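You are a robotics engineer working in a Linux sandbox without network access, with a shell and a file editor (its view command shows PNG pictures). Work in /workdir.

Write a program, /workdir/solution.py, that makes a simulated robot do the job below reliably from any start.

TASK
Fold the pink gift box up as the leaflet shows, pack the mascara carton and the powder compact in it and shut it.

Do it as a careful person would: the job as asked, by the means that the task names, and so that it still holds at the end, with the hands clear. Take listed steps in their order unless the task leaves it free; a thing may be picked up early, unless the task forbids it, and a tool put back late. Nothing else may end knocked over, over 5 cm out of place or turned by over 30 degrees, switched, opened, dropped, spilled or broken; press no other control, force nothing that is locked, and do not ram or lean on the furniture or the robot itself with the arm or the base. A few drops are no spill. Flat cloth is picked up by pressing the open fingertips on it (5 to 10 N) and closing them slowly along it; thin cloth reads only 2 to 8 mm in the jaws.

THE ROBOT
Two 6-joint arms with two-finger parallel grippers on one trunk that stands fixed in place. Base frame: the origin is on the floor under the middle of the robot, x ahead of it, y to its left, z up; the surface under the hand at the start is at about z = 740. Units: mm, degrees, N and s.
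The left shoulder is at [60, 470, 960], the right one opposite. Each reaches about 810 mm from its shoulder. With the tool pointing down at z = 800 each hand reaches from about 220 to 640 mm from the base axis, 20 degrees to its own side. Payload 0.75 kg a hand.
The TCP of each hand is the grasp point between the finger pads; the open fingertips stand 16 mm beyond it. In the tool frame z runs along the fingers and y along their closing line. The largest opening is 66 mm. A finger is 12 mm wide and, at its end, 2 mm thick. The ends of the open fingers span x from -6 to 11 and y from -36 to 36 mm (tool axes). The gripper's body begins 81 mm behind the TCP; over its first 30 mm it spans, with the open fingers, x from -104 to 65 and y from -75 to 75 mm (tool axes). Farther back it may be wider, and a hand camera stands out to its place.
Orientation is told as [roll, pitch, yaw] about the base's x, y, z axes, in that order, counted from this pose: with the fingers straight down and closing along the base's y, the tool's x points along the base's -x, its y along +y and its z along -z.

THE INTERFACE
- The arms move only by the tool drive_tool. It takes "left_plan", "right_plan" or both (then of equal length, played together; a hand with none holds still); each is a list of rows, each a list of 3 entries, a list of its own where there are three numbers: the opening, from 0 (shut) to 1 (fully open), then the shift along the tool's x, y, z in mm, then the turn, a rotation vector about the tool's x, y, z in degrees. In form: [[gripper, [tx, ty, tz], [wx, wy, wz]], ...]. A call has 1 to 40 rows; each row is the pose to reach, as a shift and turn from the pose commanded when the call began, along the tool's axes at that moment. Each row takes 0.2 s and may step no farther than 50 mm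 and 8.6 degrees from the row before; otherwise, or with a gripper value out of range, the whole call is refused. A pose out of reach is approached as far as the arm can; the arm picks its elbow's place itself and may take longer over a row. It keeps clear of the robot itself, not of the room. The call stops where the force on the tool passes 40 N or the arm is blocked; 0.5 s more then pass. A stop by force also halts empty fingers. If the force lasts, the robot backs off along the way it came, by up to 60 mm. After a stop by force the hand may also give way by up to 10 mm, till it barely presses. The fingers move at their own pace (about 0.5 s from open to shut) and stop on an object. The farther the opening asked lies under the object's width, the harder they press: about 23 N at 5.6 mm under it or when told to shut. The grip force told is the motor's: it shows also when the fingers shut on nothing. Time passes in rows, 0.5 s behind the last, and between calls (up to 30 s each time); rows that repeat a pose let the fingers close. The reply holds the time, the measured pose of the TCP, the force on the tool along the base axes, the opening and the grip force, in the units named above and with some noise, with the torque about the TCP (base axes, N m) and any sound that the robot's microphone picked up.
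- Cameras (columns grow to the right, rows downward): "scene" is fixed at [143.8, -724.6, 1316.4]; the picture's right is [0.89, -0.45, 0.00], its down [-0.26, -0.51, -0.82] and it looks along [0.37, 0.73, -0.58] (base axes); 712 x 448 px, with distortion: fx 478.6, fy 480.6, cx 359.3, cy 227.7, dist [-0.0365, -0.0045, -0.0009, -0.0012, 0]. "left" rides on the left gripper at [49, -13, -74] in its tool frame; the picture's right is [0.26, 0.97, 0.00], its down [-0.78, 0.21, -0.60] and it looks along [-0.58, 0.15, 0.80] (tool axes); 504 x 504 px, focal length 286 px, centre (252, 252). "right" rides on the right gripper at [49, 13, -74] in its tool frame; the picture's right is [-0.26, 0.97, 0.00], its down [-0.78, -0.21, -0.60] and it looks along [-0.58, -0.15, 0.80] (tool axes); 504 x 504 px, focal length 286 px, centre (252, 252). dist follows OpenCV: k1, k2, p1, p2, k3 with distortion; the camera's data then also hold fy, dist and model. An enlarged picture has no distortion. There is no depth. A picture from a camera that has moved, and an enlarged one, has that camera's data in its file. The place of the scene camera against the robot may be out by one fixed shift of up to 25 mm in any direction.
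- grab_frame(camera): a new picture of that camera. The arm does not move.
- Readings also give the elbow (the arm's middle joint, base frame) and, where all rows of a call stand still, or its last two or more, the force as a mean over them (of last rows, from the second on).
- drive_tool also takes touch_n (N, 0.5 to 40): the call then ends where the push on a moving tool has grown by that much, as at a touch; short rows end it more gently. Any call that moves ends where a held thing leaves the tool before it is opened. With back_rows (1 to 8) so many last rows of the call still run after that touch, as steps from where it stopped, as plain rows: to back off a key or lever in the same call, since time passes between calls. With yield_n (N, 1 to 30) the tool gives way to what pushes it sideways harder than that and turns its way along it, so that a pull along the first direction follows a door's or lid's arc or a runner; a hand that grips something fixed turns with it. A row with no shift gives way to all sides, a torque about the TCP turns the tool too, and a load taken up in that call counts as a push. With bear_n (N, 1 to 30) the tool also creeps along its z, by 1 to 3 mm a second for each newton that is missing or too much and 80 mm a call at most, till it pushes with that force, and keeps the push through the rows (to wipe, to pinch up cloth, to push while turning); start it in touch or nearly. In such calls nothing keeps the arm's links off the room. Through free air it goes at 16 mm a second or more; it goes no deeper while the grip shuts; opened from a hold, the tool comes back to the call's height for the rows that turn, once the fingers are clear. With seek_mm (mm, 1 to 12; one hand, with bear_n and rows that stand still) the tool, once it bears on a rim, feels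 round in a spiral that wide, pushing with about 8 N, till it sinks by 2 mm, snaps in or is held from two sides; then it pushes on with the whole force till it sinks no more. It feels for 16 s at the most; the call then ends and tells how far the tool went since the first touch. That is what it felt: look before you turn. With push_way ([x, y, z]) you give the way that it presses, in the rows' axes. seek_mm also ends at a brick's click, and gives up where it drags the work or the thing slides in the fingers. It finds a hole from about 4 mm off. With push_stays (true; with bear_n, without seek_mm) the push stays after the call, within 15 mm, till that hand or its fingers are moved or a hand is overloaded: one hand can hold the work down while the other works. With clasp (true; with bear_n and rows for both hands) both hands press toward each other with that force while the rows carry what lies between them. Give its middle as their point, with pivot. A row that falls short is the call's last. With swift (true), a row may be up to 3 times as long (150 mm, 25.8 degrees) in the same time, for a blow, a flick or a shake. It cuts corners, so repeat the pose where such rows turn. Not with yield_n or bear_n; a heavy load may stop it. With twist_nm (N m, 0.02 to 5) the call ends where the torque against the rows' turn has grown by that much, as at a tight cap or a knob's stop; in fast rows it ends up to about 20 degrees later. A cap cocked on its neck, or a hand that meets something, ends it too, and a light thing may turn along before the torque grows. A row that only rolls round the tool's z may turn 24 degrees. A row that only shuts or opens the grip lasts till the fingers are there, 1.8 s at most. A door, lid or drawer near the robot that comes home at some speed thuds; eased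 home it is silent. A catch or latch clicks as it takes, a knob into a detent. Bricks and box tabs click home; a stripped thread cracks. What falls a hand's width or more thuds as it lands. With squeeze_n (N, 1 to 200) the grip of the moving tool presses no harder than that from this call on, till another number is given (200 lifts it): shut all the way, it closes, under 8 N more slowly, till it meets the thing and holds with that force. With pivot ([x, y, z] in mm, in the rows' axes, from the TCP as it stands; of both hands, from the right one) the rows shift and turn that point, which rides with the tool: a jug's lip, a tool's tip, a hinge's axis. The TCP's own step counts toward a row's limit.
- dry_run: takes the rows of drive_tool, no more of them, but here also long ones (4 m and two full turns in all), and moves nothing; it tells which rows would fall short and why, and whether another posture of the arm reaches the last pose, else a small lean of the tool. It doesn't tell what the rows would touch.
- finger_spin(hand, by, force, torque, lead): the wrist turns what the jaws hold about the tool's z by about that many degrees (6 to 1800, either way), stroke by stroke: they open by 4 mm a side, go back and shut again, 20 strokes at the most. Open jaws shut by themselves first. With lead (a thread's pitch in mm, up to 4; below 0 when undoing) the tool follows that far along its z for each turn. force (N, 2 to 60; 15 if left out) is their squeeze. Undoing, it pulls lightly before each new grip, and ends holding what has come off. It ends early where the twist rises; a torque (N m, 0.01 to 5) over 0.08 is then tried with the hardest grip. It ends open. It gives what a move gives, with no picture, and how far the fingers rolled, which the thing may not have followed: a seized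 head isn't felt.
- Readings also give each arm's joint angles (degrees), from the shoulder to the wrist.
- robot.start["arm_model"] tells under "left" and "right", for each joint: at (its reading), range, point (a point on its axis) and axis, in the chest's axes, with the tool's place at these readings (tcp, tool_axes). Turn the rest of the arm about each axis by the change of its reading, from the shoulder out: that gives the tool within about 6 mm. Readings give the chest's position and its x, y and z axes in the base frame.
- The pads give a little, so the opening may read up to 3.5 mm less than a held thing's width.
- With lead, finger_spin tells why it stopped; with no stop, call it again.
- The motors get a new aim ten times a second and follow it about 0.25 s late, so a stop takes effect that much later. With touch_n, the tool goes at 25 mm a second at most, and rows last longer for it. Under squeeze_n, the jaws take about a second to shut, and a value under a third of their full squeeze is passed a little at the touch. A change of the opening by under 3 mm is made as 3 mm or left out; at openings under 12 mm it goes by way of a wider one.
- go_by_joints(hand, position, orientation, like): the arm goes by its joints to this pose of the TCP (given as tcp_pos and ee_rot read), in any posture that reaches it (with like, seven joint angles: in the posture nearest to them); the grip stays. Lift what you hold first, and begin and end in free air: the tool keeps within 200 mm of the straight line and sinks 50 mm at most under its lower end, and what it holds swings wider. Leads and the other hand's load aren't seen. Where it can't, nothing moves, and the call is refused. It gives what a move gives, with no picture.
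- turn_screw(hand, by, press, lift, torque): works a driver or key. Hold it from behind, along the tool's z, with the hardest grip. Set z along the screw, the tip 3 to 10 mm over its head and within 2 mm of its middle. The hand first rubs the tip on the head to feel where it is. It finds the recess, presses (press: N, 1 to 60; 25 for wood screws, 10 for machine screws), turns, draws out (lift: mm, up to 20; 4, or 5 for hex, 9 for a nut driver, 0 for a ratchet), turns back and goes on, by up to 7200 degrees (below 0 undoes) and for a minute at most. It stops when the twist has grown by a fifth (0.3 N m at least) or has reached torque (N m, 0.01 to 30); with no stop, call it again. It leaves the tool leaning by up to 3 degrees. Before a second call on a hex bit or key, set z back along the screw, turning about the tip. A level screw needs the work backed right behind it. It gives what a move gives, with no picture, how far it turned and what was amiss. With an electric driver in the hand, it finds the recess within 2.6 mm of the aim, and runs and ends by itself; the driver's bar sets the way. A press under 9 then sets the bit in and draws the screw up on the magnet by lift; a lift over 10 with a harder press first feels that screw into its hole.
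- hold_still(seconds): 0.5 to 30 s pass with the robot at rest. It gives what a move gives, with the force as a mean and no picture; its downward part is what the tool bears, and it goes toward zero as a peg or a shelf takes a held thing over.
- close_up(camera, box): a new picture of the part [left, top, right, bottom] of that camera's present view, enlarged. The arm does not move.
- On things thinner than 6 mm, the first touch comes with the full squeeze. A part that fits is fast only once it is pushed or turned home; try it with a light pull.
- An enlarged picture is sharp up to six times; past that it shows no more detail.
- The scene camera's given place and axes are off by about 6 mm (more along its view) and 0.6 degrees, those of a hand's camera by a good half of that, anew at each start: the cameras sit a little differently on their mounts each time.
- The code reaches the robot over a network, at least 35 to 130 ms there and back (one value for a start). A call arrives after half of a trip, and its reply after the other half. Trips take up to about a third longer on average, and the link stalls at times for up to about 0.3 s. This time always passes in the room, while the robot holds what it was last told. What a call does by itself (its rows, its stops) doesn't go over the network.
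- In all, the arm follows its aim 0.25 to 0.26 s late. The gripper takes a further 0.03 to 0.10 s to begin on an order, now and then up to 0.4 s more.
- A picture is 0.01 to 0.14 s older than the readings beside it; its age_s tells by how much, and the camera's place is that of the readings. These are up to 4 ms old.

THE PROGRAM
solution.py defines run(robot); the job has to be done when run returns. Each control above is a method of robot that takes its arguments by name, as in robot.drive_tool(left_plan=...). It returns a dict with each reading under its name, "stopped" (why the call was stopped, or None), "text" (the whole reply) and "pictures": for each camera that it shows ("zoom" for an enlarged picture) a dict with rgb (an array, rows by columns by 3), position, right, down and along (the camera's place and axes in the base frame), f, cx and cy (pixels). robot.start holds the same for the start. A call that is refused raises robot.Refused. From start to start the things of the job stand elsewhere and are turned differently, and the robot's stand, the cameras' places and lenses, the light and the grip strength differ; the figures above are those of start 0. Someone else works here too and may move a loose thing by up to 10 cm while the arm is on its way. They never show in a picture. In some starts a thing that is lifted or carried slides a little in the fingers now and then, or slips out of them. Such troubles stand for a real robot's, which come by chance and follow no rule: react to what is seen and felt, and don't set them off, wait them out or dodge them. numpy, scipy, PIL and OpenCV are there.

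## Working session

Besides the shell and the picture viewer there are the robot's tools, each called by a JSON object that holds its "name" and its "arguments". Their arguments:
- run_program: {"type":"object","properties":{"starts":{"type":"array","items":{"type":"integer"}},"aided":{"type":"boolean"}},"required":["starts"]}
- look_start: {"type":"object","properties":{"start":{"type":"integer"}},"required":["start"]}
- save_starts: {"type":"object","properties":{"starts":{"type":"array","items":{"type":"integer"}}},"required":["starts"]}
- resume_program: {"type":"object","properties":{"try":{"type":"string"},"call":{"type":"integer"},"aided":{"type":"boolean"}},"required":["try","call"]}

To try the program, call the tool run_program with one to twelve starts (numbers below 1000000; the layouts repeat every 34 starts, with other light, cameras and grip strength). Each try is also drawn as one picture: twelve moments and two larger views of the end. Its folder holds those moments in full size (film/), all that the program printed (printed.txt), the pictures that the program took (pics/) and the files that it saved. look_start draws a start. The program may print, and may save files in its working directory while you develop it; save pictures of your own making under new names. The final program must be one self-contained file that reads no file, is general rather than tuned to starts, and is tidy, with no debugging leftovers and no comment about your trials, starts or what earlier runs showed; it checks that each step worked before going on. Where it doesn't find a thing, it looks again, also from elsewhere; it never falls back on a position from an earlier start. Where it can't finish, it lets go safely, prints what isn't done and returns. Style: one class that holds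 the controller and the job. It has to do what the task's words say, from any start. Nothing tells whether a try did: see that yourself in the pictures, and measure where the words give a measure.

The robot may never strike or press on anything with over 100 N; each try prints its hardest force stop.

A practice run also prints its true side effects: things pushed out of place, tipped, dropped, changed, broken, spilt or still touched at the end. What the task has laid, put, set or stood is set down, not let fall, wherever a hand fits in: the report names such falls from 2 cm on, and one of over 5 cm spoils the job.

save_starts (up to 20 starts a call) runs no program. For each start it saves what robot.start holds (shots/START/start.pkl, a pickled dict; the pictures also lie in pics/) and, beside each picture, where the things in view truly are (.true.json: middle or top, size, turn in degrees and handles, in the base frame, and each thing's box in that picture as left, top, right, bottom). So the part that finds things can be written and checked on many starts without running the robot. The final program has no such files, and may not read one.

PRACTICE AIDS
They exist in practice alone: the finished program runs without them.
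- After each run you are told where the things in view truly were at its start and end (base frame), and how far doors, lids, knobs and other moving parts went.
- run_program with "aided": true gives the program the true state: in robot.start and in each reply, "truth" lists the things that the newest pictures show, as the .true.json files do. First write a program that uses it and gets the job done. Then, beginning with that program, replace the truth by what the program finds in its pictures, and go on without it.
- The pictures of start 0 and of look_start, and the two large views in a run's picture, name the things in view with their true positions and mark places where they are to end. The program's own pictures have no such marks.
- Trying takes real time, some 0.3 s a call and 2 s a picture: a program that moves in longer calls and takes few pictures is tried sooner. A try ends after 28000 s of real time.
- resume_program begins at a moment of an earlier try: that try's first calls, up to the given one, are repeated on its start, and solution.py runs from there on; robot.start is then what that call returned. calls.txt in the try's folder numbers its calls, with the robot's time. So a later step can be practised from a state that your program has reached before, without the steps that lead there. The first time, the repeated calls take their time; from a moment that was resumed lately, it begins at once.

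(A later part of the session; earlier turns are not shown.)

```bash
cd /workdir; cat src/00_head.py src/05_box.py src/06_panels.py src/10_geom.py
```

```text
"""Folds the pink gift box as its leaflet shows, packs the mascara carton and the compact, and shuts it.

Units are mm, degrees and N. Poses are 4 x 4 matrices. The box frame has its origin on the table under
the middle of the box's floor, x toward the right side wall, y toward the lid and z up.
"""
import re
from collections import namedtuple
from contextlib import suppress
from copy import copy
from functools import lru_cache
from types import SimpleNamespace

import cv2
import numpy as np
from scipy.optimize import least_squares
from scipy.spatial.transform import Rotation

X, Y, Z = np.eye(3)
DOWN = np.diag([-1.0, 1.0, -1.0])
HANDS = ("left", "right")
CAMERAS = ("scene", *HANDS)
SIDE = {"left": 1, "right": -1}
TABLE = 740.0
PLATFORM_EDGE = 170.0
CELL = 4.0
MAP = np.stack(np.meshgrid(np.arange(0, 860, CELL), np.arange(-720, 520, CELL), TABLE, indexing="ij"), -1)[:, :, 0]

# The arm: its six driven joints among the seven that are read, and its gripper.
JOINTS = [0, 1, 3, 4, 5, 6]
OPEN = 66.0
TIP = np.array([3.3, 0.0, 16.0])
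FINGER_EDGES = np.array([[(13.8, 44.1, -10.0), (8.5, 33.5, 16.0)],
                         [(8.5, 33.0, 16.0), (-1.8, 33.0, 16.0)],
                         [(-1.8, 33.0, 16.0), (-11.4, 35.3, -15.9)]])
BODY = np.array([(-104, -24, -85), (-104, 24, -85), (-30, -75, -68), (-30, 75, -68), (30, -75, -68), (30, 75, -68),
                 (65, -33, -62), (65, 33, -62)])
STIFFNESS = np.array([3.0, 4.2, 4.6, 1.2, 3.0, 0.3])  # N m per degree

# The blank, lying flat: the right half of its outline, and the slot in that half of the floor.
BOARD = 3.0
HALF_OUTLINE = [(0, -181.4), (27.7, -181.4), (29.3, -184.4), (60.5, -184.4), (62, -181.4), (75.7, -181.4),
                (78.9, -122), (82.9, -122), (82.9, -72), (81.5, -66.5), (81.5, -63.3), (84.6, -63.3),
                (84.6, -122.9), (124.6, -122.9), (134.5, -103), (134.5, -63.3), (136.4, -63.3), (136.4, 63.3),
                (134.5, 63.3), (134.5, 103), (124.6, 122.9), (84.6, 122.9), (84.6, 63.6), (81.4, 63.6),
                (81.4, 121.7), (77.3, 121.7), (77.3, 127.5), (85, 129.1), (95, 135.2), (105, 146.2),
                (114.7, 161.6), (123.3, 178), (123.3, 218.6), (77.1, 236.5), (77.1, 243.5), (71.8, 243.5),
                (60, 290), (0, 290)]
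OUTLINE = np.array(HALF_OUTLINE + [(-x, y) for x, y in HALF_OUTLINE[-2:0:-1]])
SLOT = np.array([(26.2, -62), (26.2, -57.5), (62.8, -57.5), (62.8, -62)])


# Its panels: the panel each hangs on, a point on the crease, the way from there to the free edge, the outline, the
# corners along the cut edge that shows when it stands, and the angles that it can rest at.
Panel = namedtuple("Panel", "parent crease outward shape rim span", defaults=((), (0, 90)))
SIDE_SHAPE = [(81.5, -63.3), (136.4, -63.3), (136.4, 63.3), (81.5, 63.3)]
EAR_SHAPE = [(84.6, 63.3), (134.5, 63.3), (134.5, 103), (124.6, 122.9), (84.6, 122.9)]
WING_SHAPE = [(76.8, 127.5), (85, 129.1), (95, 135.2), (105, 146.2), (123.3, 178), (123.3, 218.6), (76.8, 236.5)]


def mirrored(*corners):
    return np.array([*corners, *[(-x, y) for x, y in reversed(corners)]])


PANELS = {
    "floor": Panel(None, (0, 0), Y, mirrored((81.5, -66.6), (81.5, 66.6))),
    "front wall": Panel("floor", (0, -66.6), -Y, mirrored((82.9, -121.6), (82.9, -66.6))),
    "wall top": Panel("front wall", (0, -121.6), -Y, mirrored((78.6, -128.4), (78.9, -121.6))),
    "inner wall": Panel("wall top", (0, -128.4), -Y, mirrored((75.7, -181.4), (78.6, -128.4)), (3, 0), (0, 110)),
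    "back wall": Panel("floor", (0, 66.6), Y, mirrored((81.4, 66.6), (81.4, 121.5))),
    "lid": Panel("back wall", (0, 121.5), Y, mirrored((76.8, 121.5), (76.8, 244.5)), (), (0, 95)),
    "flap": Panel("lid", (0, 244.5), Y, mirrored((71.8, 244.5), (60, 290)), (1, 2), (0, 100)),
}
for name, sign in (("near", 1), ("far", -1)):
    PANELS[f"{name} side"] = Panel("floor", (sign * 81.5, 0), sign * X, np.multiply(SIDE_SHAPE, (sign, 1)),
                                   (1, 2), (0, 104))
    for end, way in (("front", -1), ("back", 1)):
        PANELS[f"{name} {end} ear"] = Panel(f"{name} side", (0, way * 63.3), way * Y,
                                            np.multiply(EAR_SHAPE, (sign, way)), (1, 2, 3), (-50, 110))
    PANELS[f"{name} wing"] = Panel("lid", (sign * 76.8, 0), sign * X, np.multiply(WING_SHAPE, (sign, 1)),
                                   (2, 3, 4, 5, 6), (0, 112))
FRONT = ("front wall", "wall top", "inner wall")
MIDDLE = np.array([0.0, 53.0, 0.0])

# The two things to pack: their outlines, their widths in the grip, and their places in the box.
THING_HEIGHT = 18.0
CIRCLE = [(28 * np.cos(angle), 28 * np.sin(angle)) for angle in np.radians(np.arange(0, 360, 15))]
THINGS = {
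    "mascara carton": SimpleNamespace(outline=np.array([(-52.5, -18), (52.5, -18), (52.5, 18), (-52.5, 18)]),
                                      round=False, tinted=0.9, width=36.0, spot=(0, 31), heading=0),
    "powder compact": SimpleNamespace(outline=np.array(CIRCLE), round=True, tinted=0.55, width=56.0, spot=(0, -18), heading=90),
}

# A crease keeps this share of the angle that it was held at. A finger gets under a panel from the angle AJAR on.
SET, AJAR = 0.59, 18.0
# Bending a side wall far over leaves its ears splayed outward.
SPLAY = -38.0
LIFT_PUSHES = (9, 10, 8, 11, 9, 13, 7, 14, 10, 12)

# How a hand holds the box's floor down from the front or from behind: the spot, the stance, the opening, the force.
IN_FRONT, BEHIND = ((0, -50), (90, -32, 0), 10.0, 25), ((0, 46), (-90, -38, 0), 0.0, 24)
ON_LID = ((0, 146), (90, -24, 0), 58.0, 25)

# Where the box has to lie, with its lid to the robot's right, so that both arms reach each stage of the work.
SIDES_AT, FRONT_AT, WINGS_AT, LID_AT = (400, -80), (388, -40), (388, 88), (385, -5)


def unit(v):
    return np.asarray(v, float) / np.linalg.norm(v)


def turn(axis, degrees):
    return Rotation.from_rotvec(unit(axis) * np.radians(degrees)).as_matrix()


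def pose(position=(0, 0, 0), rotation=np.eye(3)):
    matrix = np.eye(4)
    matrix[:3, :3], matrix[:3, 3] = rotation, position
    return matrix


def inverse(matrix):
    return pose(-matrix[:3, :3].T @ matrix[:3, 3], matrix[:3, :3].T)


def carry(matrix, points):
    return np.asarray(points, float) @ matrix[:3, :3].T + matrix[:3, 3]


def rotation_vector(matrix):
    return Rotation.from_matrix(matrix[:3, :3]).as_rotvec(degrees=True)


def nudge(shift_and_turn):
    return pose(shift_and_turn[:3], Rotation.from_rotvec(shift_and_turn[3:6], degrees=True).as_matrix())


def about(point, axis, degrees):
    rotation = turn(axis, degrees)
    return pose(np.asarray(point, float) - rotation @ point, rotation)


def placed(point, rotation, part=TIP):
    """The tool pose that has this rotation and puts the given part of the tool on the point."""
    return pose(np.asarray(point, float) - rotation @ part, rotation)


def blend(first, last, share, part=TIP):
    rotation = first[:3, :3] @ Rotation.from_rotvec(share * rotation_vector(inverse(first) @ last),
                                                    degrees=True).as_matrix()
    return placed((1 - share) * carry(first, part) + share * carry(last, part), rotation, part)


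def on_table(x, y, yaw):
    return pose((x, y, TABLE), turn(Z, yaw))


def heading(matrix):
    return np.degrees(np.arctan2(matrix[1, 0], matrix[0, 0]))


def wrapped(degrees):
    return (degrees + 180) % 360 - 180


def softened(errors, scale):
    """Errors shrunk beyond the scale, so that a least-squares fit isn't led by stray ones."""
    return errors / (1 + (errors / scale) ** 2) ** 0.3


def make_chain(model, chest):
    axes = np.array([unit(model["axis"][j]) for j in JOINTS])
    cross = np.array([np.cross(np.eye(3), axis) for axis in axes])
    tool = pose(np.add(model["tcp"], chest), Rotation.from_matrix(np.transpose(model["tool_axes"])).as_matrix())
    return SimpleNamespace(at=np.array(model["at"])[JOINTS], range=np.array(model["range"])[JOINTS], axes=axes,
                           points=np.array(model["point"])[JOINTS] + chest, cross=cross, tool=tool)


def forward(chain, joints):
    """The tool's pose, and a point on each joint's axis with that axis."""
    angles = np.radians(joints - chain.at)[:, None, None]
    turns = np.eye(3) + np.sin(angles) * chain.cross + (1 - np.cos(angles)) * (chain.cross @ chain.cross)
    rotation, shift, points, axes = np.eye(3), np.zeros(3), np.empty((6, 3)), np.empty((6, 3))
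    for j in range(6):
        points[j], axes[j] = rotation @ chain.points[j] + shift, rotation @ chain.axes[j]
        rotation = rotation @ turns[j]
        shift = points[j] - rotation @ chain.points[j]
    return pose(shift, rotation) @ chain.tool, points, axes


def solve(chain, target, joints):
    """Joint angles near the given ones that reach the target, and by how much they miss it."""
    for _ in range(40):
        tool, points, axes = forward(chain, joints)
        error = np.r_[target[:3, 3] - tool[:3, 3], 3 * rotation_vector(target[:3, :3] @ tool[:3, :3].T)]
        if np.linalg.norm(error) < 0.02:
            break
        jacobian = np.vstack([np.radians(np.cross(axes, tool[:3, 3] - points).T), 3 * axes.T])
        step = np.linalg.solve(jacobian.T @ jacobian + 0.01 * np.eye(6), jacobian.T @ error)
        joints = np.clip(joints + step / max(1, np.abs(step).max() / 20), *chain.range.T)
    return joints, np.linalg.norm(error)


def camera_pose(picture):
    axes = np.transpose([picture["right"], picture["down"], picture["along"]])
    return pose(picture["position"], Rotation.from_matrix(axes).as_matrix())


def project(picture, camera, points):
    """Pixel places of room points; those behind the camera come out far outside the picture."""
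    local = carry(inverse(camera), points)
    depth = np.maximum(local[..., 2], 1.0)
    x, y = local[..., 0] / depth, local[..., 1] / depth
    if "dist" in picture:
        k1, k2, p1, p2, k3 = picture["dist"]
        r = np.minimum(x * x + y * y, 1.5)
        scale = 1 + r * (k1 + r * (k2 + r * k3))
        x, y = x * scale + 2 * p1 * x * y + p2 * (r + 2 * x * x), y * scale + p1 * (r + 2 * y * y) + 2 * p2 * x * y
    return np.stack([picture["f"] * x + picture["cx"] - 0.5,
                     picture.get("fy", picture["f"]) * y + picture["cy"] - 0.5], -1)


def sample(image, pixels):
    pixels = np.clip(pixels, -9, 9999).astype(np.float32)
    return cv2.remap(image, pixels[..., 0], pixels[..., 1], cv2.INTER_LINEAR,
                     borderMode=cv2.BORDER_CONSTANT, borderValue=(np.nan,) * 4)



def folded(name, angles):
    """Takes points of a panel from the flat blank to their places in the box frame."""
    panel = PANELS[name]
    if panel.parent is None:
        return np.eye(4)
    return folded(panel.parent, angles) @ crease_turn(name, float(angles[name]))


@lru_cache(4096)
def crease_turn(name, angle):
    return about((*PANELS[name].crease, BOARD / 2), np.cross(PANELS[name].outward, Z), angle)


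def finger_points(opening):
    """Points along the long edges of both fingers, in the tool's axes."""
    back = np.arange(0, 80, 2.0)
    thickness = np.interp(back, (0, 30, 50, 76), (1.5, 13, 21, 27))
    return np.concatenate([np.column_stack([x, side * (opening / 2 + y), TIP[2] - back]) for side in (1, -1)
                           for x in (-1.8 - 0.3 * back, 8.5 + 0.23 * back) for y in (0.07 * back, thickness)])


def tints(picture):
    """How pink (against green) and how warm (red against blue) each pixel is, whatever its brightness."""
    logs = np.log(cv2.GaussianBlur(picture["rgb"].astype(np.float32), (0, 0), 0.7) + 8)
    return logs[..., 0] + logs[..., 2] - 2 * logs[..., 1], logs[..., 0] - logs[..., 2]


def ramp(values, none, full):
    return np.clip((values - none) / (full - none), 0, 1)


def from_above(picture, image, height=0.0):
    """An image laid out on the map of the table."""
    return np.nan_to_num(sample(image.astype(np.float32), project(picture, picture["pose"], MAP + height * Z)))


def cells(points):
    """The row and the column of the map for each point."""
    index = np.round((np.asarray(points)[..., :2] - MAP[0, 0, :2]) / CELL).astype(int)
    return tuple(np.moveaxis(np.clip(index, 0, np.subtract(MAP.shape[:2], 1)), -1, 0))


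def covered(frame, polygon):
    """The cells of the map under a polygon that is given in the frame."""
    return inside(polygon, carry(inverse(frame), MAP))


def distance_to(mask):
    return cv2.distanceTransform((~mask).astype(np.uint8), cv2.DIST_L2, 5) * CELL


def best_match(evidence, shape, yaws):
    """Where on the map, and at which yaw, a shape (a function of points in its own frame) meets most evidence."""
    span = np.arange(-300, 301, CELL)
    around = np.stack([*np.meshgrid(span, span, indexing="ij"), np.zeros((len(span),) * 2)], -1)
    found = []
    for yaw in yaws:
        template = shape(around @ turn(Z, yaw)).astype(np.float32)
        score = cv2.filter2D(evidence.astype(np.float32), -1, template, borderType=cv2.BORDER_CONSTANT)
        found.append((score.max() / template[template > 0].sum(), *MAP.reshape(-1, 3)[score.argmax(), :2], yaw))
    score, *place = max(found)
    return on_table(*place), score


def inside(polygon, points):
    """Whether each point lies in a polygon that is at most 800 mm across."""
    mask = cv2.fillPoly(np.zeros((800, 800), np.uint8), [np.round(np.add(polygon, 400)).astype(np.int32)], 1)
    index = np.clip(np.round(points[..., :2] + 400).astype(int), 0, 799)
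    return mask[index[..., 1], index[..., 0]] > 0


def rectangle(left, right, front, back):
    return np.array([(left, front), (right, front), (right, back), (left, back)], float)


def prism(polygon, height):
    return np.array([(*corner, z) for z in (0, height) for corner in polygon])


def border(polygon, spacing=8.0):
    """Points all along a polygon's sides."""
    return np.array([(*point, 0) for a, b in zip(polygon, np.roll(polygon, -1, 0))
                     for point in np.linspace(a, b, int(np.linalg.norm(b - a) / spacing) + 1, endpoint=False)])


def box_solids(box, angles):
    return [carry(box @ folded(name, angles), prism(panel.shape, BOARD)) for name, panel in PANELS.items()]


@lru_cache(None)
def rim_points(name):
    """Points 3 mm apart along a panel's cut edge, and the way that the edge faces at each."""
    shape = PANELS[name].shape
    corners, points, normals = shape[list(PANELS[name].rim)], [], []
    for a, b in zip(corners, corners[1:]):
        count, normal = int(np.linalg.norm(b - a) / 3), unit(np.cross((*(b - a), 0), Z))
        points += [(*(a + (b - a) * (k + 0.5) / count), BOARD / 2) for k in range(count)]
        normals += [normal * np.sign(normal[:2] @ (a - shape.mean(0)))] * count
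    return np.array(points), np.array(normals)


def rim_match(picture, rims, box, angles):
    """How much of the picture's rim evidence lies on the cut edges that face the camera, in pixels of length."""
    frames = {name: box @ folded(name, angles) for name, panel in PANELS.items() if panel.rim}
    points = np.vstack([carry(frame, rim_points(name)[0]) for name, frame in frames.items()])
    normals = np.vstack([rim_points(name)[1] @ frame[:3, :3].T for name, frame in frames.items()])
    sights = picture["pose"][:3, 3] - points
    distances = np.linalg.norm(sights, axis=1)
    weights = ramp((sights * normals).sum(1) / distances, 0.1, 0.4) * 3 * picture["f"] / np.maximum(distances, 150)
    return weights @ np.nan_to_num(sample(rims, project(picture, picture["pose"], points)[None]))[0]


def silhouette(picture, solids):
    """The pixels that convex solids cover; what comes too near the camera is cut off."""
    mask = np.zeros(picture["rgb"].shape[:2], np.uint8)
    for corners in solids:
        depth = (corners - picture["pose"][:3, 3]) @ picture["pose"][:3, 2] - 8
        if depth.min() < 0:
            cuts = [a + (b - a) * p / (p - q) for a, p in zip(corners, depth) if p > 0
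                    for b, q in zip(corners, depth) if q <= 0]
            corners = np.array([*corners[depth > 0], *cuts])
        if len(corners):
            pixels = np.round(16 * project(picture, picture["pose"], corners)).astype(np.int32)
            cv2.fillConvexPoly(mask, cv2.convexHull(pixels), 1, shift=4)
    return mask


def overlap(picture, evidence, solids):
    mask = silhouette(picture, solids)
    return cv2.mean(evidence, mask)[0] * cv2.countNonZero(mask)


def climb(score, start, steps, scales=(4, 2, 1, 0.5)):
    """Raises a score by trying steps along each coordinate in turn, first long ones and then short ones."""
    x, best = np.array(start, float), score(np.array(start, float))
    for scale in scales:
        before = None
        while best != before:
            before = best
            for step in scale * np.vstack([np.diag(steps), -np.diag(steps)]):
                while (value := score(x + step)) > best:
                    x, best = x + step, value
    return x


def slid(frame, change, middle=(0, 0, 0)):
    """A frame shifted in its own plane, and turned about a point of it."""
    return frame @ pose((*change[:2], 0)) @ about(middle, Z, change[2])
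```

```bash
cd /workdir; cat src/20_ctrl.py src/30_calib.py
```

```text
class GiftBoxJob:
    """The controller of both arms and the job that they do."""

    class Stuck(Exception):
        """The job can't be finished."""

    class Halted(Exception):
        """A move didn't go as planned; the step that it belongs to can be tried again."""

    def __init__(self, robot):
        self.robot = robot
        self.reply = robot.start
        self.box, self.angles = None, dict.fromkeys(PANELS, 0.0)
        self.station, self.warmth = None, dict.fromkeys(CAMERAS, 0.35)
        self.table = self.obstacles = self.clearance = None
        self.things, self.carrying, self.clicks = {}, False, 0
        self.arms = {}
        for hand in HANDS:
            chain = make_chain(robot.start["arm_model"][hand], robot.start["chest position"])
            mount = inverse(self.read_pose(hand)) @ camera_pose(robot.start["pictures"][hand])
            self.arms[hand] = SimpleNamespace(
                chain=chain, mount=mount, offsets=np.zeros(6), shift=np.zeros(3), command=self.read_pose(hand),
                aim=None, adrift=True, watching=False, holding=False, joints=chain.at, sliding=np.zeros(6), trim=np.zeros(6), strain=np.zeros(6), opening=OPEN, push=np.zeros(3))

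    # ---------------------------------------------------------------- where the hands are

    def read_pose(self, hand):
        rotation = Rotation.from_euler("xyz", self.reply[f"{hand}_ee_rot"], degrees=True).as_matrix()
        return pose(self.reply[f"{hand}_tcp_pos"], rotation @ DOWN)

    def read_joints(self, hand):
        rough = np.array(self.reply[f"{hand}_joint angles"])[JOINTS]
        return solve(self.arms[hand].chain, self.read_pose(hand), rough)[0]

    def tool_at(self, hand, joints):
        arm = self.arms[hand]
        return pose(arm.shift) @ forward(arm.chain, joints + arm.offsets)[0]

    def tool(self, hand):
        """The tool's pose in the room, from the readings and the arm's calibration."""
        return self.tool_at(hand, self.read_joints(hand))

    def joints_for(self, hand, target, near):
        arm = self.arms[hand]
        joints, miss = solve(arm.chain, pose(-arm.shift) @ target, near + arm.offsets)
        return joints - arm.offsets, miss

    # ---------------------------------------------------------------- moving

    def anchor(self, hand):
        """Gives the arm an absolute command in free air, so that later relative rows can be reckoned from it."""
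        arm = self.arms[hand]
        arm.joints = self.read_joints(hand)
        arm.command = forward(arm.chain, arm.joints + self.lead(arm, arm.joints))[0]
        angles = Rotation.from_matrix(arm.command[:3, :3] @ DOWN).as_euler("xyz", degrees=True)
        self.reply = self.robot.go_by_joints(hand=hand, position=arm.command[:3, 3].tolist(),
                                             orientation=angles.tolist())
        arm.aim, arm.adrift = self.tool_at(hand, arm.joints), False

    @staticmethod
    def lead(arm, joints):
        """How far each joint's command has to lie ahead of the joint, for its sag and its friction."""
        points = forward(arm.chain, joints)[1]
        reach = np.linalg.norm((points[4] - points[1])[:2]) / 100
        sag = np.array([0, 0.3 - 0.38 * reach, -0.3, 0, 0, 0])
        friction = np.array([0.2, 0.3 + 0.18 * reach, 0.45, 0.2, 0.26, 0.22])
        return sag + friction * arm.sliding + arm.trim

    def row(self, hand, arm, ease, target, opening, push):
        """One row for drive_tool that brings the tool to the target; `arm` is the arm's state as the plan has it."""
        joints, miss = self.joints_for(hand, target, arm.joints)
        if miss > 3:
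            raise self.Halted(f"the {hand} hand can't reach {np.round(target[:3, 3])}")
        tool, points, axes = forward(arm.chain, joints)
        strain = np.cross(axes, carry(tool, TIP) - points) @ push / 1000 / STIFFNESS
        step = joints + strain - arm.joints - arm.strain
        arm.sliding = arm.sliding + (np.sign(step) - arm.sliding) * np.minimum(ease, np.abs(step) / 0.08)
        arm.joints, arm.strain, arm.aim, arm.opening, arm.push = joints, strain, target, opening, np.array(push)
        command = forward(arm.chain, joints + strain + self.lead(arm, joints))[0]
        change = inverse(arm.command) @ command
        excess = max(np.linalg.norm(change[:3, 3]) / 49, np.linalg.norm(rotation_vector(change)) / 8.4)
        arm.command = blend(arm.command, command, 1 / excess, np.zeros(3)) if excess > 1 else command
        relative = inverse(self.arms[hand].command) @ arm.command
        return [float(np.clip(opening / OPEN, 0, 1)), relative[:3, 3].tolist(), rotation_vector(relative).tolist()]

    def play(self, paths, ease=1.0, **options):
        """Plays lists of (pose, opening, push), one for each hand, together; a short list waits at its end.

        With an ease under 1 the joints' friction is made up for bit by bit, so that the tool starts without a jerk."""
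        first, length = 0, max(len(path) for path in paths.values())
        while first < length:
            arms, last = {hand: copy(self.arms[hand]) for hand in paths}, min(first + 40, length)
            plans = {f"{hand}_plan": [self.row(hand, arms[hand], ease, *path[min(k, len(path) - 1)])
                                      for k in range(first, last)] for hand, path in paths.items()}
            self.reply = self.robot.drive_tool(**plans, **options)
            for hand, arm in arms.items():
                vars(self.arms[hand]).update(vars(arm))
            self.clicks += str(self.reply.get("heard")).count("click")
            stopped = self.reply["stopped"]
            if stopped:
                resting = {hand: [(arm.aim, arm.opening, arm.push)] for hand, arm in self.arms.items()
                           if hand not in paths and arm.push.any()}
                for hand in HANDS:
                    self.adopt(hand)
                if self.carrying or "left the tool" not in stopped:
                    raise self.Halted(stopped)
                last, paths = first + int(re.search(r"row (\d+)", stopped)[1]) - 1, {**paths, **resting}
            first = last

    def adopt(self, hand):
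        """After a stop the robot holds each arm where it is, and counts further rows from there."""
        arm = self.arms[hand]
        arm.joints, arm.aim, arm.adrift = self.read_joints(hand), self.tool(hand), True
        arm.strain, arm.push, arm.sliding = np.zeros(6), np.zeros(3), np.zeros(6)
        arm.command = forward(arm.chain, arm.joints + self.lead(arm, arm.joints))[0]

    def path(self, hand, poses, step=25.0, opening=None, push=(0, 0, 0)):
        """Rows through the poses, with the fingertips on straight lines, in steps of at most `step` mm."""
        arm = self.arms[hand]
        opening = arm.opening if opening is None else opening
        rows, last = [], arm.aim
        for target in poses:
            distance = np.linalg.norm(carry(target, TIP) - carry(last, TIP))
            angle = np.linalg.norm(rotation_vector(inverse(last) @ target))
            count = max(1, int(np.ceil(max(distance / step, angle / min(6.0, step)) - 0.01)))
            rows += [(blend(last, target, k / count), opening, push) for k in range(1, count + 1)]
            last = target
        return rows

    def reaches(self, hand, target):
        """The joint angles for a pose that the arm reaches with some room to spare, else None."""
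        arm = self.arms[hand]
        for near in (arm.joints, arm.joints * (1, 1, 1, 0, 1, 0)):
            joints, miss = self.joints_for(hand, target, near)
            _, points, _ = forward(arm.chain, joints + arm.offsets)
            room = np.minimum(joints - arm.chain.range[:, 0], arm.chain.range[:, 1] - joints).min()
            if miss < 0.5 and room > 4 and np.linalg.norm(points[4] - points[1]) < 592 and abs(joints[4]) > 10:
                return joints
        return None

    def swing(self, hand, target, opening=None):
        """Rows that take the tool to the target through free air, joint by joint."""
        arm = self.arms[hand]
        joints = self.reaches(hand, target)
        if joints is None:
            raise self.Halted(f"the {hand} hand can't reach {np.round(target[:3, 3])}")
        poses = [self.tool_at(hand, arm.joints + share * (joints - arm.joints)) for share in np.linspace(0.25, 1, 4)]
        return self.path(hand, poses, 35.0, opening)

    def move(self, hand, *poses, step=25.0, opening=None, push=(0, 0, 0), **options):
        self.play({hand: self.path(hand, poses, step, opening, push)}, **options)

    def grip(self, hand, opening, **options):
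        arm = self.arms[hand]
        self.play({hand: [(arm.aim, opening, arm.push)] * 3}, **options)

    def settle(self, errors, axes=(1, 1, 1)):
        """Adds to the hands' pushes till they are no farther off their aims than by the given errors."""
        for _ in range(3):
            lags = {hand: np.clip(error - self.error(hand), -6, 6) * axes for hand, error in errors.items()}
            if max(np.linalg.norm(lag) for lag in lags.values()) > 1.5:
                self.play({hand: [(self.arms[hand].aim, self.arms[hand].opening, self.arms[hand].push + 0.7 * lag)] * 2
                           for hand, lag in lags.items()})

    def wait(self, seconds):
        self.reply = self.robot.hold_still(seconds=seconds)
        self.clicks += str(self.reply.get("heard")).count("click")

    def width(self, hand):
        return self.reply[f"{hand}_width"]

    def error(self, hand, part=TIP):
        """How far a part of the tool is from where it is meant to be."""
        return carry(self.tool(hand), part) - carry(self.arms[hand].aim, part)

    # ---------------------------------------------------------------- seeing

    def shoot(self, camera):
        picture = dict(self.robot.grab_frame(camera=camera)["pictures"][camera], camera=camera)
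        if camera in HANDS:
            picture["joints"], picture["opening"] = self.read_joints(camera), self.width(camera)
        return self.posed(picture)

    def posed(self, picture):
        """Adds the camera's pose in the room to a picture, as far as that is known by now."""
        camera = picture["camera"]
        if camera in HANDS:
            picture["pose"] = self.tool_at(camera, picture["joints"]) @ self.arms[camera].mount
        else:
            picture["pose"] = camera_pose(picture)
        return picture

    def unhidden(self, picture):
        """1 for each pixel that the camera's own fingers don't hide."""
        if picture["camera"] not in HANDS:
            return np.ones(picture["rgb"].shape[:2], np.float32)
        tool = picture["pose"] @ inverse(self.arms[picture["camera"]].mount)
        fingers = silhouette(picture, np.split(carry(tool, finger_points(picture["opening"])), 2))
        return 1 - cv2.dilate(fingers, np.ones((13, 13))).astype(np.float32)

    def card_against_table(self, picture):
        """1 where a pixel shows pink card, -1 where it shows the table's wood, and 0 for all else."""
        pink, warm = tints(picture)
        card = self.warmth[picture["camera"]]
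        wood = ramp(warm, card, card + 0.15) * ramp(pink, 0.17, 0.07)
        return (ramp(pink, 0.12, 0.22) * ramp(warm, card - 0.25, card - 0.15) - wood) * self.unhidden(picture)

    def thing_against_ground(self, picture, name):
        """1 where a pixel shows the carton's teal or the compact's gold, -1 where it shows wood or card."""
        pink, warm = tints(picture)
        card, green = self.warmth[picture["camera"]], ramp(pink, -0.15, -0.3)
        hue = ramp(warm, card - 0.05, card + 0.1) if THINGS[name].round else ramp(warm, card - 0.2, card - 0.35)
        return green * hue * self.unhidden(picture) - (1 - green) * np.abs(self.card_against_table(picture))

    @staticmethod
    def edge_offsets(image, pixels, normals, radius, width=0.75):
        """Where, along each normal, the image falls most steeply: offsets in pixels and the height of the fall."""
        gap = int(round(8 * width))
        steps = np.arange(-radius - width, radius + width + 0.01, 0.25)
        profile = sample(image, pixels[:, None] + normals[:, None] * steps[None, :, None])
        fall = profile[:, :-gap] - profile[:, gap:]
        steps = (steps[:-gap] + steps[gap:]) / 2
        whole = np.isfinite(fall).all(1) if radius < 5 else np.isfinite(fall).any(1)
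        fall = np.nan_to_num(fall)
        best = (fall * np.exp(-0.5 * (steps / (1.5 * radius)) ** 2)).argmax(1)
        height = fall[np.arange(len(best)), best]
        weights = np.clip(fall - 0.6 * height[:, None], 0, None) * (np.abs(steps - steps[best][:, None]) < 2) + 1e-9
        inside = (best > 0) & (best < len(steps) - 1)
        return (weights * steps).sum(1) / weights.sum(1), height * (whole & inside)

    @staticmethod
    def picture_normals(picture, camera, points, tangents, outward):
        pixels = project(picture, camera, points)
        along = project(picture, camera, points + tangents) - pixels
        normals = along[:, ::-1] * (1, -1) / (np.linalg.norm(along, axis=1, keepdims=True) + 1e-9)
        return pixels, normals * np.sign(((project(picture, camera, points + outward) - pixels) * normals).sum(1))[:, None]

    def fit_mount(self, hand, pictures):
        """Finds how the hand's camera sits on its mount from the edges of the open fingers."""
        arm = self.arms[hand]
        image = -np.max([p["rgb"][..., 0] for p in pictures], axis=0).astype(np.float32)
        image = -np.log(30 - cv2.GaussianBlur(image, (0, 0), 0.7))
        points, tangents, outward = [], [], []
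        for mirror in ((1, 1, 1), (1, -1, 1)):
            for (a, b), away in zip(FINGER_EDGES * mirror, (X, Z, -X)):
                points += [a + share * (b - a) for share in np.linspace(0.15, 0.85, 14)]
                tangents += [unit(b - a)] * 14
                outward += [away] * 14
        points, tangents, outward = np.array(points), np.array(tangents), np.array(outward)
        change = np.zeros(6)
        for radius in (24, 12, 6, 3):
            pixels, normals = self.picture_normals(pictures[0], arm.mount @ nudge(change), points, tangents, outward)
            offsets, height = self.edge_offsets(image if radius > 3 else -np.exp(-image), pixels, normals, radius, 1.0)
            found, good = pixels + normals * offsets[:, None], height > 0.15

            def misfit(x):
                error = ((project(pictures[0], arm.mount @ nudge(x), points) - found) * normals).sum(1)
                return np.r_[softened(error[good], radius / 6), x[:3] / 8, x[3:] * 3]
            change = least_squares(misfit, change).x
        error = np.median(np.abs(misfit(change)))
        arm.mount = arm.mount @ nudge(change)
        return error

    @staticmethod
    def outline_points(spacing=3.0):
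        """Points along the flat blank's cut edges, with their tangents and outward directions."""
        points, tangents = [], []
        for polygon in (OUTLINE, SLOT, SLOT[::-1] * (-1, 1)):
            for a, b in zip(polygon, np.roll(polygon, -1, 0)):
                count = int(np.linalg.norm(b - a) / spacing)
                points += [(*(a + (b - a) * (k + 0.5) / count), BOARD) for k in range(count)]
                tangents += [(*unit(b - a), 0)] * count
        return np.array(points), np.array(tangents), np.cross(tangents, Z)

    @staticmethod
    def colour_maps(picture):
        """How pink and how blue each pixel is; the robot's own dark parts are blanked out."""
        smooth = cv2.GaussianBlur(picture["rgb"].astype(np.float32), (0, 0), 0.7)
        logs = np.log(smooth + 8)
        pink, blue = logs[..., 0] + logs[..., 2] - 2 * logs[..., 1], smooth[..., 2].copy()
        dark = (smooth[..., 0] < 0.42 * np.percentile(smooth[..., 0], 85)).astype(np.uint8)
        dark = cv2.dilate(cv2.morphologyEx(dark, cv2.MORPH_OPEN, np.ones((11, 11))), np.ones((7, 7))) > 0
        pink[dark], blue[dark] = np.nan, np.nan
        return pink, blue

    def match_blank(self, picture, box, radii=(35, 25, 15, 9, 6, 4, 3, 2.5)):
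        """Moves the camera's pose till the flat blank's outline lies on the picture; returns the edges found."""
        points, tangents, outward = self.outline_points()
        pink, blue = self.colour_maps(picture)
        camera = inverse(box) @ picture["pose"]
        for radius in radii:
            pixels, normals = self.picture_normals(picture, camera, points, tangents, outward)
            offsets, height = (self.edge_offsets(pink, pixels, normals, radius, 1.0) if radius > 5 else
                               self.edge_offsets(blue, pixels, normals, radius))
            good = height > (0.15 if radius > 5 else 14)
            if good.sum() < 60:
                return None
            edges = SimpleNamespace(points=points[good], normals=normals[good], picture=picture,
                                    found=(pixels + normals * offsets[:, None])[good])
            fit = least_squares(lambda x: np.r_[self.edge_misfit(edges, camera @ nudge(x)), x * np.repeat((0.1, 0.4), 3)], np.zeros(6),
                                loss="cauchy", f_scale=radius / 6)
            camera = camera @ nudge(fit.x)
        edges.camera, change = camera, inverse(box @ camera) @ picture["pose"]
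        near = np.linalg.norm(change[:3, 3]) < 70 and np.linalg.norm(rotation_vector(change)) < 12
        return edges if near and (np.abs(self.edge_misfit(edges, camera)) < 0.8).mean() > 0.7 else None

    @staticmethod
    def edge_misfit(edges, camera):
        return ((project(edges.picture, camera, edges.points) - edges.found) * edges.normals).sum(1)

    def fit_arms(self, views):
        """Fits the arms' joint offsets and base shifts, and the blank's place, to the hands' views of the blank.

        Returns by how many pixels the worst view is still out."""
        guess, mounts = self.box, {hand: self.arms[hand].mount for hand in HANDS}
        spread = np.r_[50, 50, 10, np.tile([1, 0.5, 0.5, 3, 3, 3, 1.5, 1, 1.5, 0.3, 0.3, 0.3, 0.3, 0.3, 0.3], 2)]

        def misfit(x, scale):
            for k, hand in enumerate(HANDS):
                arm, part = self.arms[hand], x[3 + 15 * k:18 + 15 * k]
                arm.offsets, arm.shift = part[:6], part[6:9]
                arm.mount = pose(TIP) @ nudge(part[9:]) @ pose(-TIP) @ mounts[hand]
            self.box = guess @ nudge(np.r_[x[:2], 0, 0, 0, x[2]])
            errors = [self.edge_misfit(edges, inverse(self.box) @ self.tool_at(hand, edges.picture["joints"])
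                                       @ self.arms[hand].mount) for hand, edges in views]
            return np.r_[0.5 * softened(np.concatenate(errors), scale), x / spread]
        x = np.r_[0, 0, 0, np.concatenate([np.r_[self.arms[h].offsets, self.arms[h].shift, [0] * 6] for h in HANDS])]
        for scale in (10.0, 0.8):
            x = least_squares(misfit, x, x_scale=spread, max_nfev=12, args=(scale,)).x
        misfit(x, 10.0)
        return max(np.median(np.abs(self.edge_misfit(edges, inverse(self.box) @ self.posed(edges.picture)["pose"])))
                   for _, edges in views)
```

```bash
cd /workdir; cat src/35_survey.py src/38_poses.py
```

```text
    # ---------------------------------------------------------------- getting to know the table

    def viewpoint(self, hand, target, yaw=0, lean=(25, 0), distance=330):
        """A pose in reach whose camera sees the target above the fingertips; the tool leans toward its shoulder."""
        mount = self.arms[hand].mount
        sight = unit(mount[:3, :3] @ (0, -0.35, 1))
        for extra in range(0, 45, 5):
            rotation = turn(X, -SIDE[hand] * (lean[0] + extra)) @ turn(Y, lean[1] - extra / 2) @ turn(Z, yaw) @ DOWN
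            view = placed(target, rotation, mount[:3, 3] + distance * sight)
            if self.reaches(hand, view) is not None:
                return view
        return None

    def rest(self, hand):
        return placed((300, SIDE[hand] * 280, 1000), DOWN)

    def tour(self, hand):
        """Pictures of the blank from several sides."""
        pictures, side = [], SIDE[hand]
        middle = np.clip(carry(self.box, (0, 30, 0)), (380, -230, TABLE), (480, 50, TABLE))
        for place, yaw, lean, distance in (((0, 60), 0, (10, 0), 330), ((0, 50), -70, (15, 10), 270),
                                           ((20, 0), -30, (35, -15), 250), ((-30, 20), 20, (0, 15), 250),
                                           ((0, 0), 75, (25, 0), 270)):
            view = self.viewpoint(hand, middle + (place[0], side * place[1], 0), side * yaw, lean, distance)
            if view is not None:
                self.play({hand: self.swing(hand, view)})
                pictures.append(self.shoot(hand))
        self.play({hand: self.swing(hand, self.rest(hand))})
        return pictures + [self.shoot(hand)]

    def find_blank(self, pictures):
        evidence = sum(from_above(picture, self.card_against_table(picture)) for picture in pictures)
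        self.box, _ = best_match(np.clip(evidence, -1, 1), lambda points: inside(OUTLINE, points), range(0, 360, 4))

    def calibrate(self, pictures):
        """Fits both arms to their views of the flat blank; tells whether all views agree."""
        for hand in HANDS:
            own = [picture for picture in pictures if picture["camera"] == hand]
            self.fit_mount(hand, own)
            pink, warm = np.concatenate([tints(picture) for picture in own], axis=1)
            self.warmth[hand] = float(np.median(warm[pink > 0.25])) if (pink > 0.25).any() else self.warmth[hand]
        for _ in range(2):
            matches = [(picture["camera"], self.match_blank(self.posed(picture), self.box)) for picture in pictures]
            views = [(hand, edges) for hand, edges in matches if edges]
            if min(sum(seen_by == hand for seen_by, _ in views) for hand in HANDS) < 3:
                return False
            misfit = self.fit_arms(views)
        print("calibrated", len(views), misfit)
        for hand, arm in self.arms.items():
            arm.aim = self.tool_at(hand, arm.joints)
        return misfit < 3

    def survey(self):
        """Finds the flat blank and fits the arms to it; returns the pictures taken of it."""
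        for hand in HANDS:
            self.withdraw(hand)
        pictures = [self.shoot(camera) for camera in CAMERAS]
        for _ in range(3):
            self.find_blank(pictures)
            pictures = self.tour("left") + self.tour("right")
            if self.calibrate(pictures):
                return [self.posed(picture) for picture in pictures]
            pictures.append(self.shoot("scene"))
        raise self.Stuck("the flat box wasn't found")

    def map_table(self, pictures):
        """Maps the table's top, and what stands on it or beside it apart from the box and the two things."""
        seen = sum(from_above(picture, self.unhidden(picture)) for picture in pictures)
        wood = sum(from_above(picture, self.card_against_table(picture) < -0.5) for picture in pictures)
        blank = distance_to(covered(self.box, OUTLINE)) < 7
        free = cv2.morphologyEx(((wood > 0.5 + 0.15 * seen) | blank).astype(np.uint8), cv2.MORPH_OPEN, np.ones((3, 3)))
        labels = cv2.connectedComponents(free, connectivity=4)[1]
        free = labels == labels[cells(self.box[:3, 3])]
        near, left = np.percentile(MAP[free & ~blank], (0.3, 99.7), axis=0)[(0, 1), (0, 1)]
        self.table = (MAP[..., 0] > near) & (MAP[..., 1] < left)
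        for name in THINGS:
            self.find_thing(name, pictures)
            free |= (distance_to(covered(self.things[name], THINGS[name].outline)) < 22) & self.table
        taken = (~free & (seen > 0.9) & (MAP[..., 0] > near + 12)).astype(np.uint8)
        self.obstacles = cv2.morphologyEx(taken, cv2.MORPH_OPEN, np.ones((4, 4))) > 0
        self.clearance = distance_to(self.obstacles) - distance_to(~self.obstacles)

    # ---------------------------------------------------------------- following the box and the things

    def box_evidence(self, picture):
        """Two images: 1 for card and -1 for what can't be the box; and how much each pixel looks like a cut edge."""
        smooth = cv2.GaussianBlur(picture["rgb"].astype(np.float32), (0, 0), 1.2) + 8
        faces, visible = self.card_against_table(picture), self.unhidden(picture)
        bright = smooth.mean(2) / np.percentile(smooth.mean(2)[faces > 0.5] if (faces > 0.5).any() else smooth, 75)
        dips = cv2.morphologyEx(np.log(smooth[..., 0] / smooth[..., 1]), cv2.MORPH_BLACKHAT,
                                cv2.getStructuringElement(cv2.MORPH_ELLIPSE, (11, 11)))
        rims = ramp(dips, 0.02, 0.16) * ramp(bright, 0.35, 0.55) * visible
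        pale = ramp(bright, 0.8, 1.0) * np.clip(1 - np.abs(faces), 0, 1) * ramp(tints(picture)[0], -0.2, -0.1) * visible
        faces = faces * ramp(bright, 0.2, 0.3) - 0.5 * pale
        return np.maximum(faces, 2 * rims - 1).astype(np.float32), cv2.GaussianBlur(rims.astype(np.float32), (0, 0), 1.2)

    def see(self, pictures, panels=()):
        """Fits the box's place, and the angles of the named panels, to the pictures.

        Returns the share of the card in view that the fit leaves unexplained."""
        views = [(picture, *self.box_evidence(picture)) for picture in pictures]
        start = np.r_[0, 0, 0, [self.angles[name] for name in panels]]
        spans = np.array([(-200, 200), (-200, 200), (-90, 90), *[PANELS[name].span for name in panels]])

        def state(x):
            return slid(self.box, x, MIDDLE), {**self.angles, **dict(zip(panels, np.clip(x, *spans.T)[3:]))}

        def score(x):
            box, angles = state(x)
            solids, costs = box_solids(box, angles), np.r_[15, 15, 20, [0.3] * len(panels)]
            return sum(overlap(picture, faces, solids) + 5 * rim_match(picture, rims, box, angles)
                       for picture, faces, rims in views) - costs @ np.abs(x - start)
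        x, steps = start.copy(), np.r_[1, 1, 0.4, [2] * len(panels)]
        for scales in ((4, 2, 1), (2, 1, 0.5)):
            for k in range(3, len(x)):
                x = max((x, *(np.r_[x[:k], angle, x[k + 1:]] for angle in np.arange(*spans[k], 3))), key=score)
            x = climb(score, x, steps, scales)
        self.box, self.angles = state(x)
        wrong = whole = 1.0
        for picture, faces, _ in views:
            mask = silhouette(picture, box_solids(self.box, self.angles))
            around = cv2.dilate(mask, np.ones((61, 61))) > mask
            wrong += np.maximum(-faces, 0)[mask > 0].sum() + np.maximum(faces, 0)[around].sum()
            whole += np.abs(faces)[mask > 0].sum()
        return wrong / whole

    def watch(self, hand, target, *view):
        """Takes the hand up to where its camera sees the target, and takes a picture."""
        place = self.viewpoint(hand, target, *view)
        self.go(hand, self.rest(hand) if place is None else place, OPEN)
        self.arms[hand].watching = True
        return self.shoot(hand)

    def look(self, hand, *panels):
        """Looks at the box and the named panels; if that doesn't explain the picture, at all panels and all around."""
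        lid_up = self.angles["back wall"] > AJAR
        hand = "left" if lid_up else hand
        along = 0 if lid_up else np.mean([PANELS[name].shape[:, 1].mean() for name in panels or ("floor",)])
        known = dict(self.angles)
        for _ in range(3):
            target = carry(self.box, (0, 0.7 * along - SIDE[hand] * 20, 0))
            picture = self.watch(hand, target, 80 * SIDE[hand], (25, 0), 360 if lid_up else 320)
            if self.see([picture], panels) < 0.07 or self.see([picture], list(PANELS)[1:]) < 0.07:
                return
            self.angles = dict(known)
            self.search_box()
        raise self.Stuck("the box can't be made out")

    def search_box(self):
        """Finds the box roughly, after it has been moved."""
        for hand in HANDS:
            self.withdraw(hand)
        middle = np.clip(carry(self.box, MIDDLE), (350, -250, TABLE), (480, 100, TABLE))
        pictures = [self.shoot("scene")] + [self.watch(hand, middle, 0, (15, 0), 400) for hand in HANDS]
        evidence = sum(from_above(picture, self.card_against_table(picture)) for picture in pictures)
        hulls = [cv2.convexHull(solid[:, :2].astype(np.float32))[:, 0] for solid in box_solids(np.eye(4), self.angles)]
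        self.box, _ = best_match(np.clip(evidence, -1, 1), lambda points: np.any([inside(hull, points) for hull in hulls], 0),
                                 heading(self.box) + np.arange(-60, 61, 5))
        self.see(pictures[1:])

    def confirm(self, hand):
        """Makes sure, from close above, that the box is still where it was seen."""
        box = self.box
        unexplained, change = self.see([self.shoot(hand)]), inverse(box) @ self.box
        self.box = box
        if unexplained > 0.15 or np.linalg.norm(change[:2, 3]) > 14 or abs(heading(change)) > 6:
            raise self.Halted("the box isn't where it was")

    def spot_thing(self, name, picture):
        """The thing's frame as one picture shows it, and how well it matches."""
        thing, evidence = THINGS[name], self.thing_against_ground(picture, name)
        above = from_above(picture, evidence, THING_HEIGHT) * (distance_to(self.table & (MAP[..., 1] > -250)) < 20)
        if thing.round:
            frame, _ = best_match(above, lambda points: np.abs(np.linalg.norm(points, axis=-1) - 24) < 4.5, [0])
        else:
            frame, _ = best_match(above, lambda points: inside(thing.outline, points), range(0, 180, 10))
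        solid = prism(thing.outline, THING_HEIGHT) + BOARD * Z * self.in_box(frame)
        frame = slid(frame, climb(lambda x: overlap(picture, evidence, [carry(slid(frame, x), solid)]), np.zeros(3),
                                  (1, 1, 0 if thing.round else 1.5)))
        mask = silhouette(picture, [carry(frame, solid)])
        cut_off = mask[0].any() or mask[-1].any() or mask[:, 0].any() or mask[:, -1].any()
        return frame, 0.0 if cut_off else cv2.mean(np.maximum(evidence, 0), mask)[0] / thing.tinted

    def in_box(self, frame):
        return bool((np.abs(carry(inverse(self.box), frame[:3, 3])[:2]) < (75, 60)).all())

    def find_thing(self, name, pictures=()):
        """Looks for the thing in the pictures; then where it was, where the scene camera sees it, and all around."""
        def views():
            yield from sorted(pictures, key=lambda picture: picture["camera"] != "left")
            places = [self.things[name][:2, 3]] if name in self.things else []
            for place in (*places, None, self.box[:2, 3], (350, 200), (520, 200), (520, 0), (350, 0), (450, -150)):
                place = self.spot_thing(name, self.shoot("scene"))[0][:2, 3] if place is None else place
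                yield self.watch("left", np.array([max(place[0], 330), place[1], TABLE]), 0, (10, 0), 280)
        for picture in views():
            frame, score = self.spot_thing(name, picture)
            if score > 0.5:
                self.things[name] = frame
                return
        raise self.Stuck(f"the {name} wasn't found")

    # ---------------------------------------------------------------- poses at the box

    def put(self, point, stance, finger=0.0, frame=None):
        """The tool pose with the fingertips on a point of the box frame.

        The stance is the heading of the hand's camera side, the lean toward that side, and the lean to the left
        of it. `finger` picks a place to the left of the middle between the fingertips."""
        frame = self.box if frame is None else frame
        local = frame[:3, :3] @ turn(Z, stance[0]) @ turn(Y, stance[1]) @ turn(X, -stance[2])
        rotation = np.column_stack([local[:, 0], -local[:, 1], -local[:, 2]])
        return placed(carry(frame, point) - finger * local[:, 1], rotation)

    def against(self, name, angles, spot, stance, opening, finger=0.0, gap=0.0, length=80.0):
        """The tool pose that touches a panel's outer face near a spot, when the panels have these angles.

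        Only so much of the fingers' length counts, and only the chosen finger if there is one."""
        fold = folded(name, {**self.angles, **angles})
        target = self.put(carry(fold, (*spot, 0)), stance, finger)
        points = finger_points(opening)
        points = points[(points[:, 2] > TIP[2] - length) & (points[:, 1] * finger <= 0)]
        points, shape = carry(inverse(self.box @ fold) @ target, points), PANELS[name].shape
        over = ((points[:, :2] > shape.min(0)) & (points[:, :2] < shape.max(0))).all(1)
        return pose(-(points[over, 2].max() + gap) * (self.box @ fold)[:3, 2]) @ target

    def way(self, *direction):
        return self.box[:3, :3] @ direction

    def go(self, hand, target, opening, clearance=75.0, confirm=False):
        """Rises clear of the box, goes over the target and comes down to it."""
        arm = self.arms[hand]
        arm.watching = arm.holding = False
        for other in HANDS:
            if self.arms[other].watching:
                self.withdraw(other)

        def rise(place):
            lowest = carry(place, finger_points(max(opening, arm.opening)))[:, 2].min()
            return max(0.0, TABLE + clearance - lowest) * Z
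        if rise(arm.aim).any():
            self.move(hand, pose(rise(arm.aim)) @ arm.aim, step=15)
        if arm.adrift:
            self.anchor(hand)
        self.play({hand: self.swing(hand, pose(rise(target)) @ target, opening)})
        self.learn(hand)
        if confirm:
            self.confirm(hand)
        if rise(target).any():
            self.move(hand, target, step=15)

    def learn(self, hand):
        pass

    def withdraw(self, hand):
        self.go(hand, self.rest(hand), OPEN, 110)

    def press(self, hand, spot, stance, opening, force, frame=None):
        """Presses a spot of the blank down on the table, unless the hand does so already."""
        arm = self.arms[hand]
        target = self.put((*spot, BOARD + 5 * abs(np.sin(np.radians(stance[1])))), stance, frame=frame)
        if not arm.push.any() or np.linalg.norm((arm.aim - target)[:3, 3]) > 10:
            self.go(hand, pose(8 * Z) @ target, opening, confirm=True)
            pushes = [(target, opening, -share * force * Z) for share in (0.5, 1)]
            self.play({hand: self.path(hand, [target], 3) + pushes})
            arm.holding = True

    def hold(self, hand, *how):
        """Holds the box down for the other hand's work, once it lies about where that work needs it."""
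        if not self.lies_at(self.station, 2.5):
            self.bring(self.station)
        self.press(hand, *how)

    def leave(self, hand):
        self.move(hand, pose(10 * Z) @ self.arms[hand].aim, step=4)

    def insist(self, what, done, action, tries=4, panels=()):
        """Repeats an action till it is seen to have worked; the panels are those that it moves."""
        for attempt in range(tries):
            if done():
                return
            try:
                action(attempt)
            except self.Halted as reason:
                print(f"{what}: {reason}")
                self.let_go()
                self.look("right", *panels)
        if not done():
            raise self.Stuck(what)

    def let_go(self):
        """Opens the hands, draws them out along their fingers and takes them back; one that holds the box down last."""
        lid_up = self.angles["back wall"] > AJAR
        for hand in sorted(HANDS, key=lambda hand: self.arms[hand].holding):
            arm = self.arms[hand]
            with suppress(self.Halted):
                self.grip(hand, max(arm.opening, min(OPEN, self.width(hand) + 12)), squeeze_n=200)
            self.carrying = False
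            for _ in range(8 if lid_up else 3):
                if arm.aim[2, 3] < TABLE + (210 if lid_up else 110):
                    with suppress(self.Halted):
                        self.move(hand, arm.aim @ pose(-20 * Z), step=8)
            with suppress(self.Halted):
                self.withdraw(hand)
```

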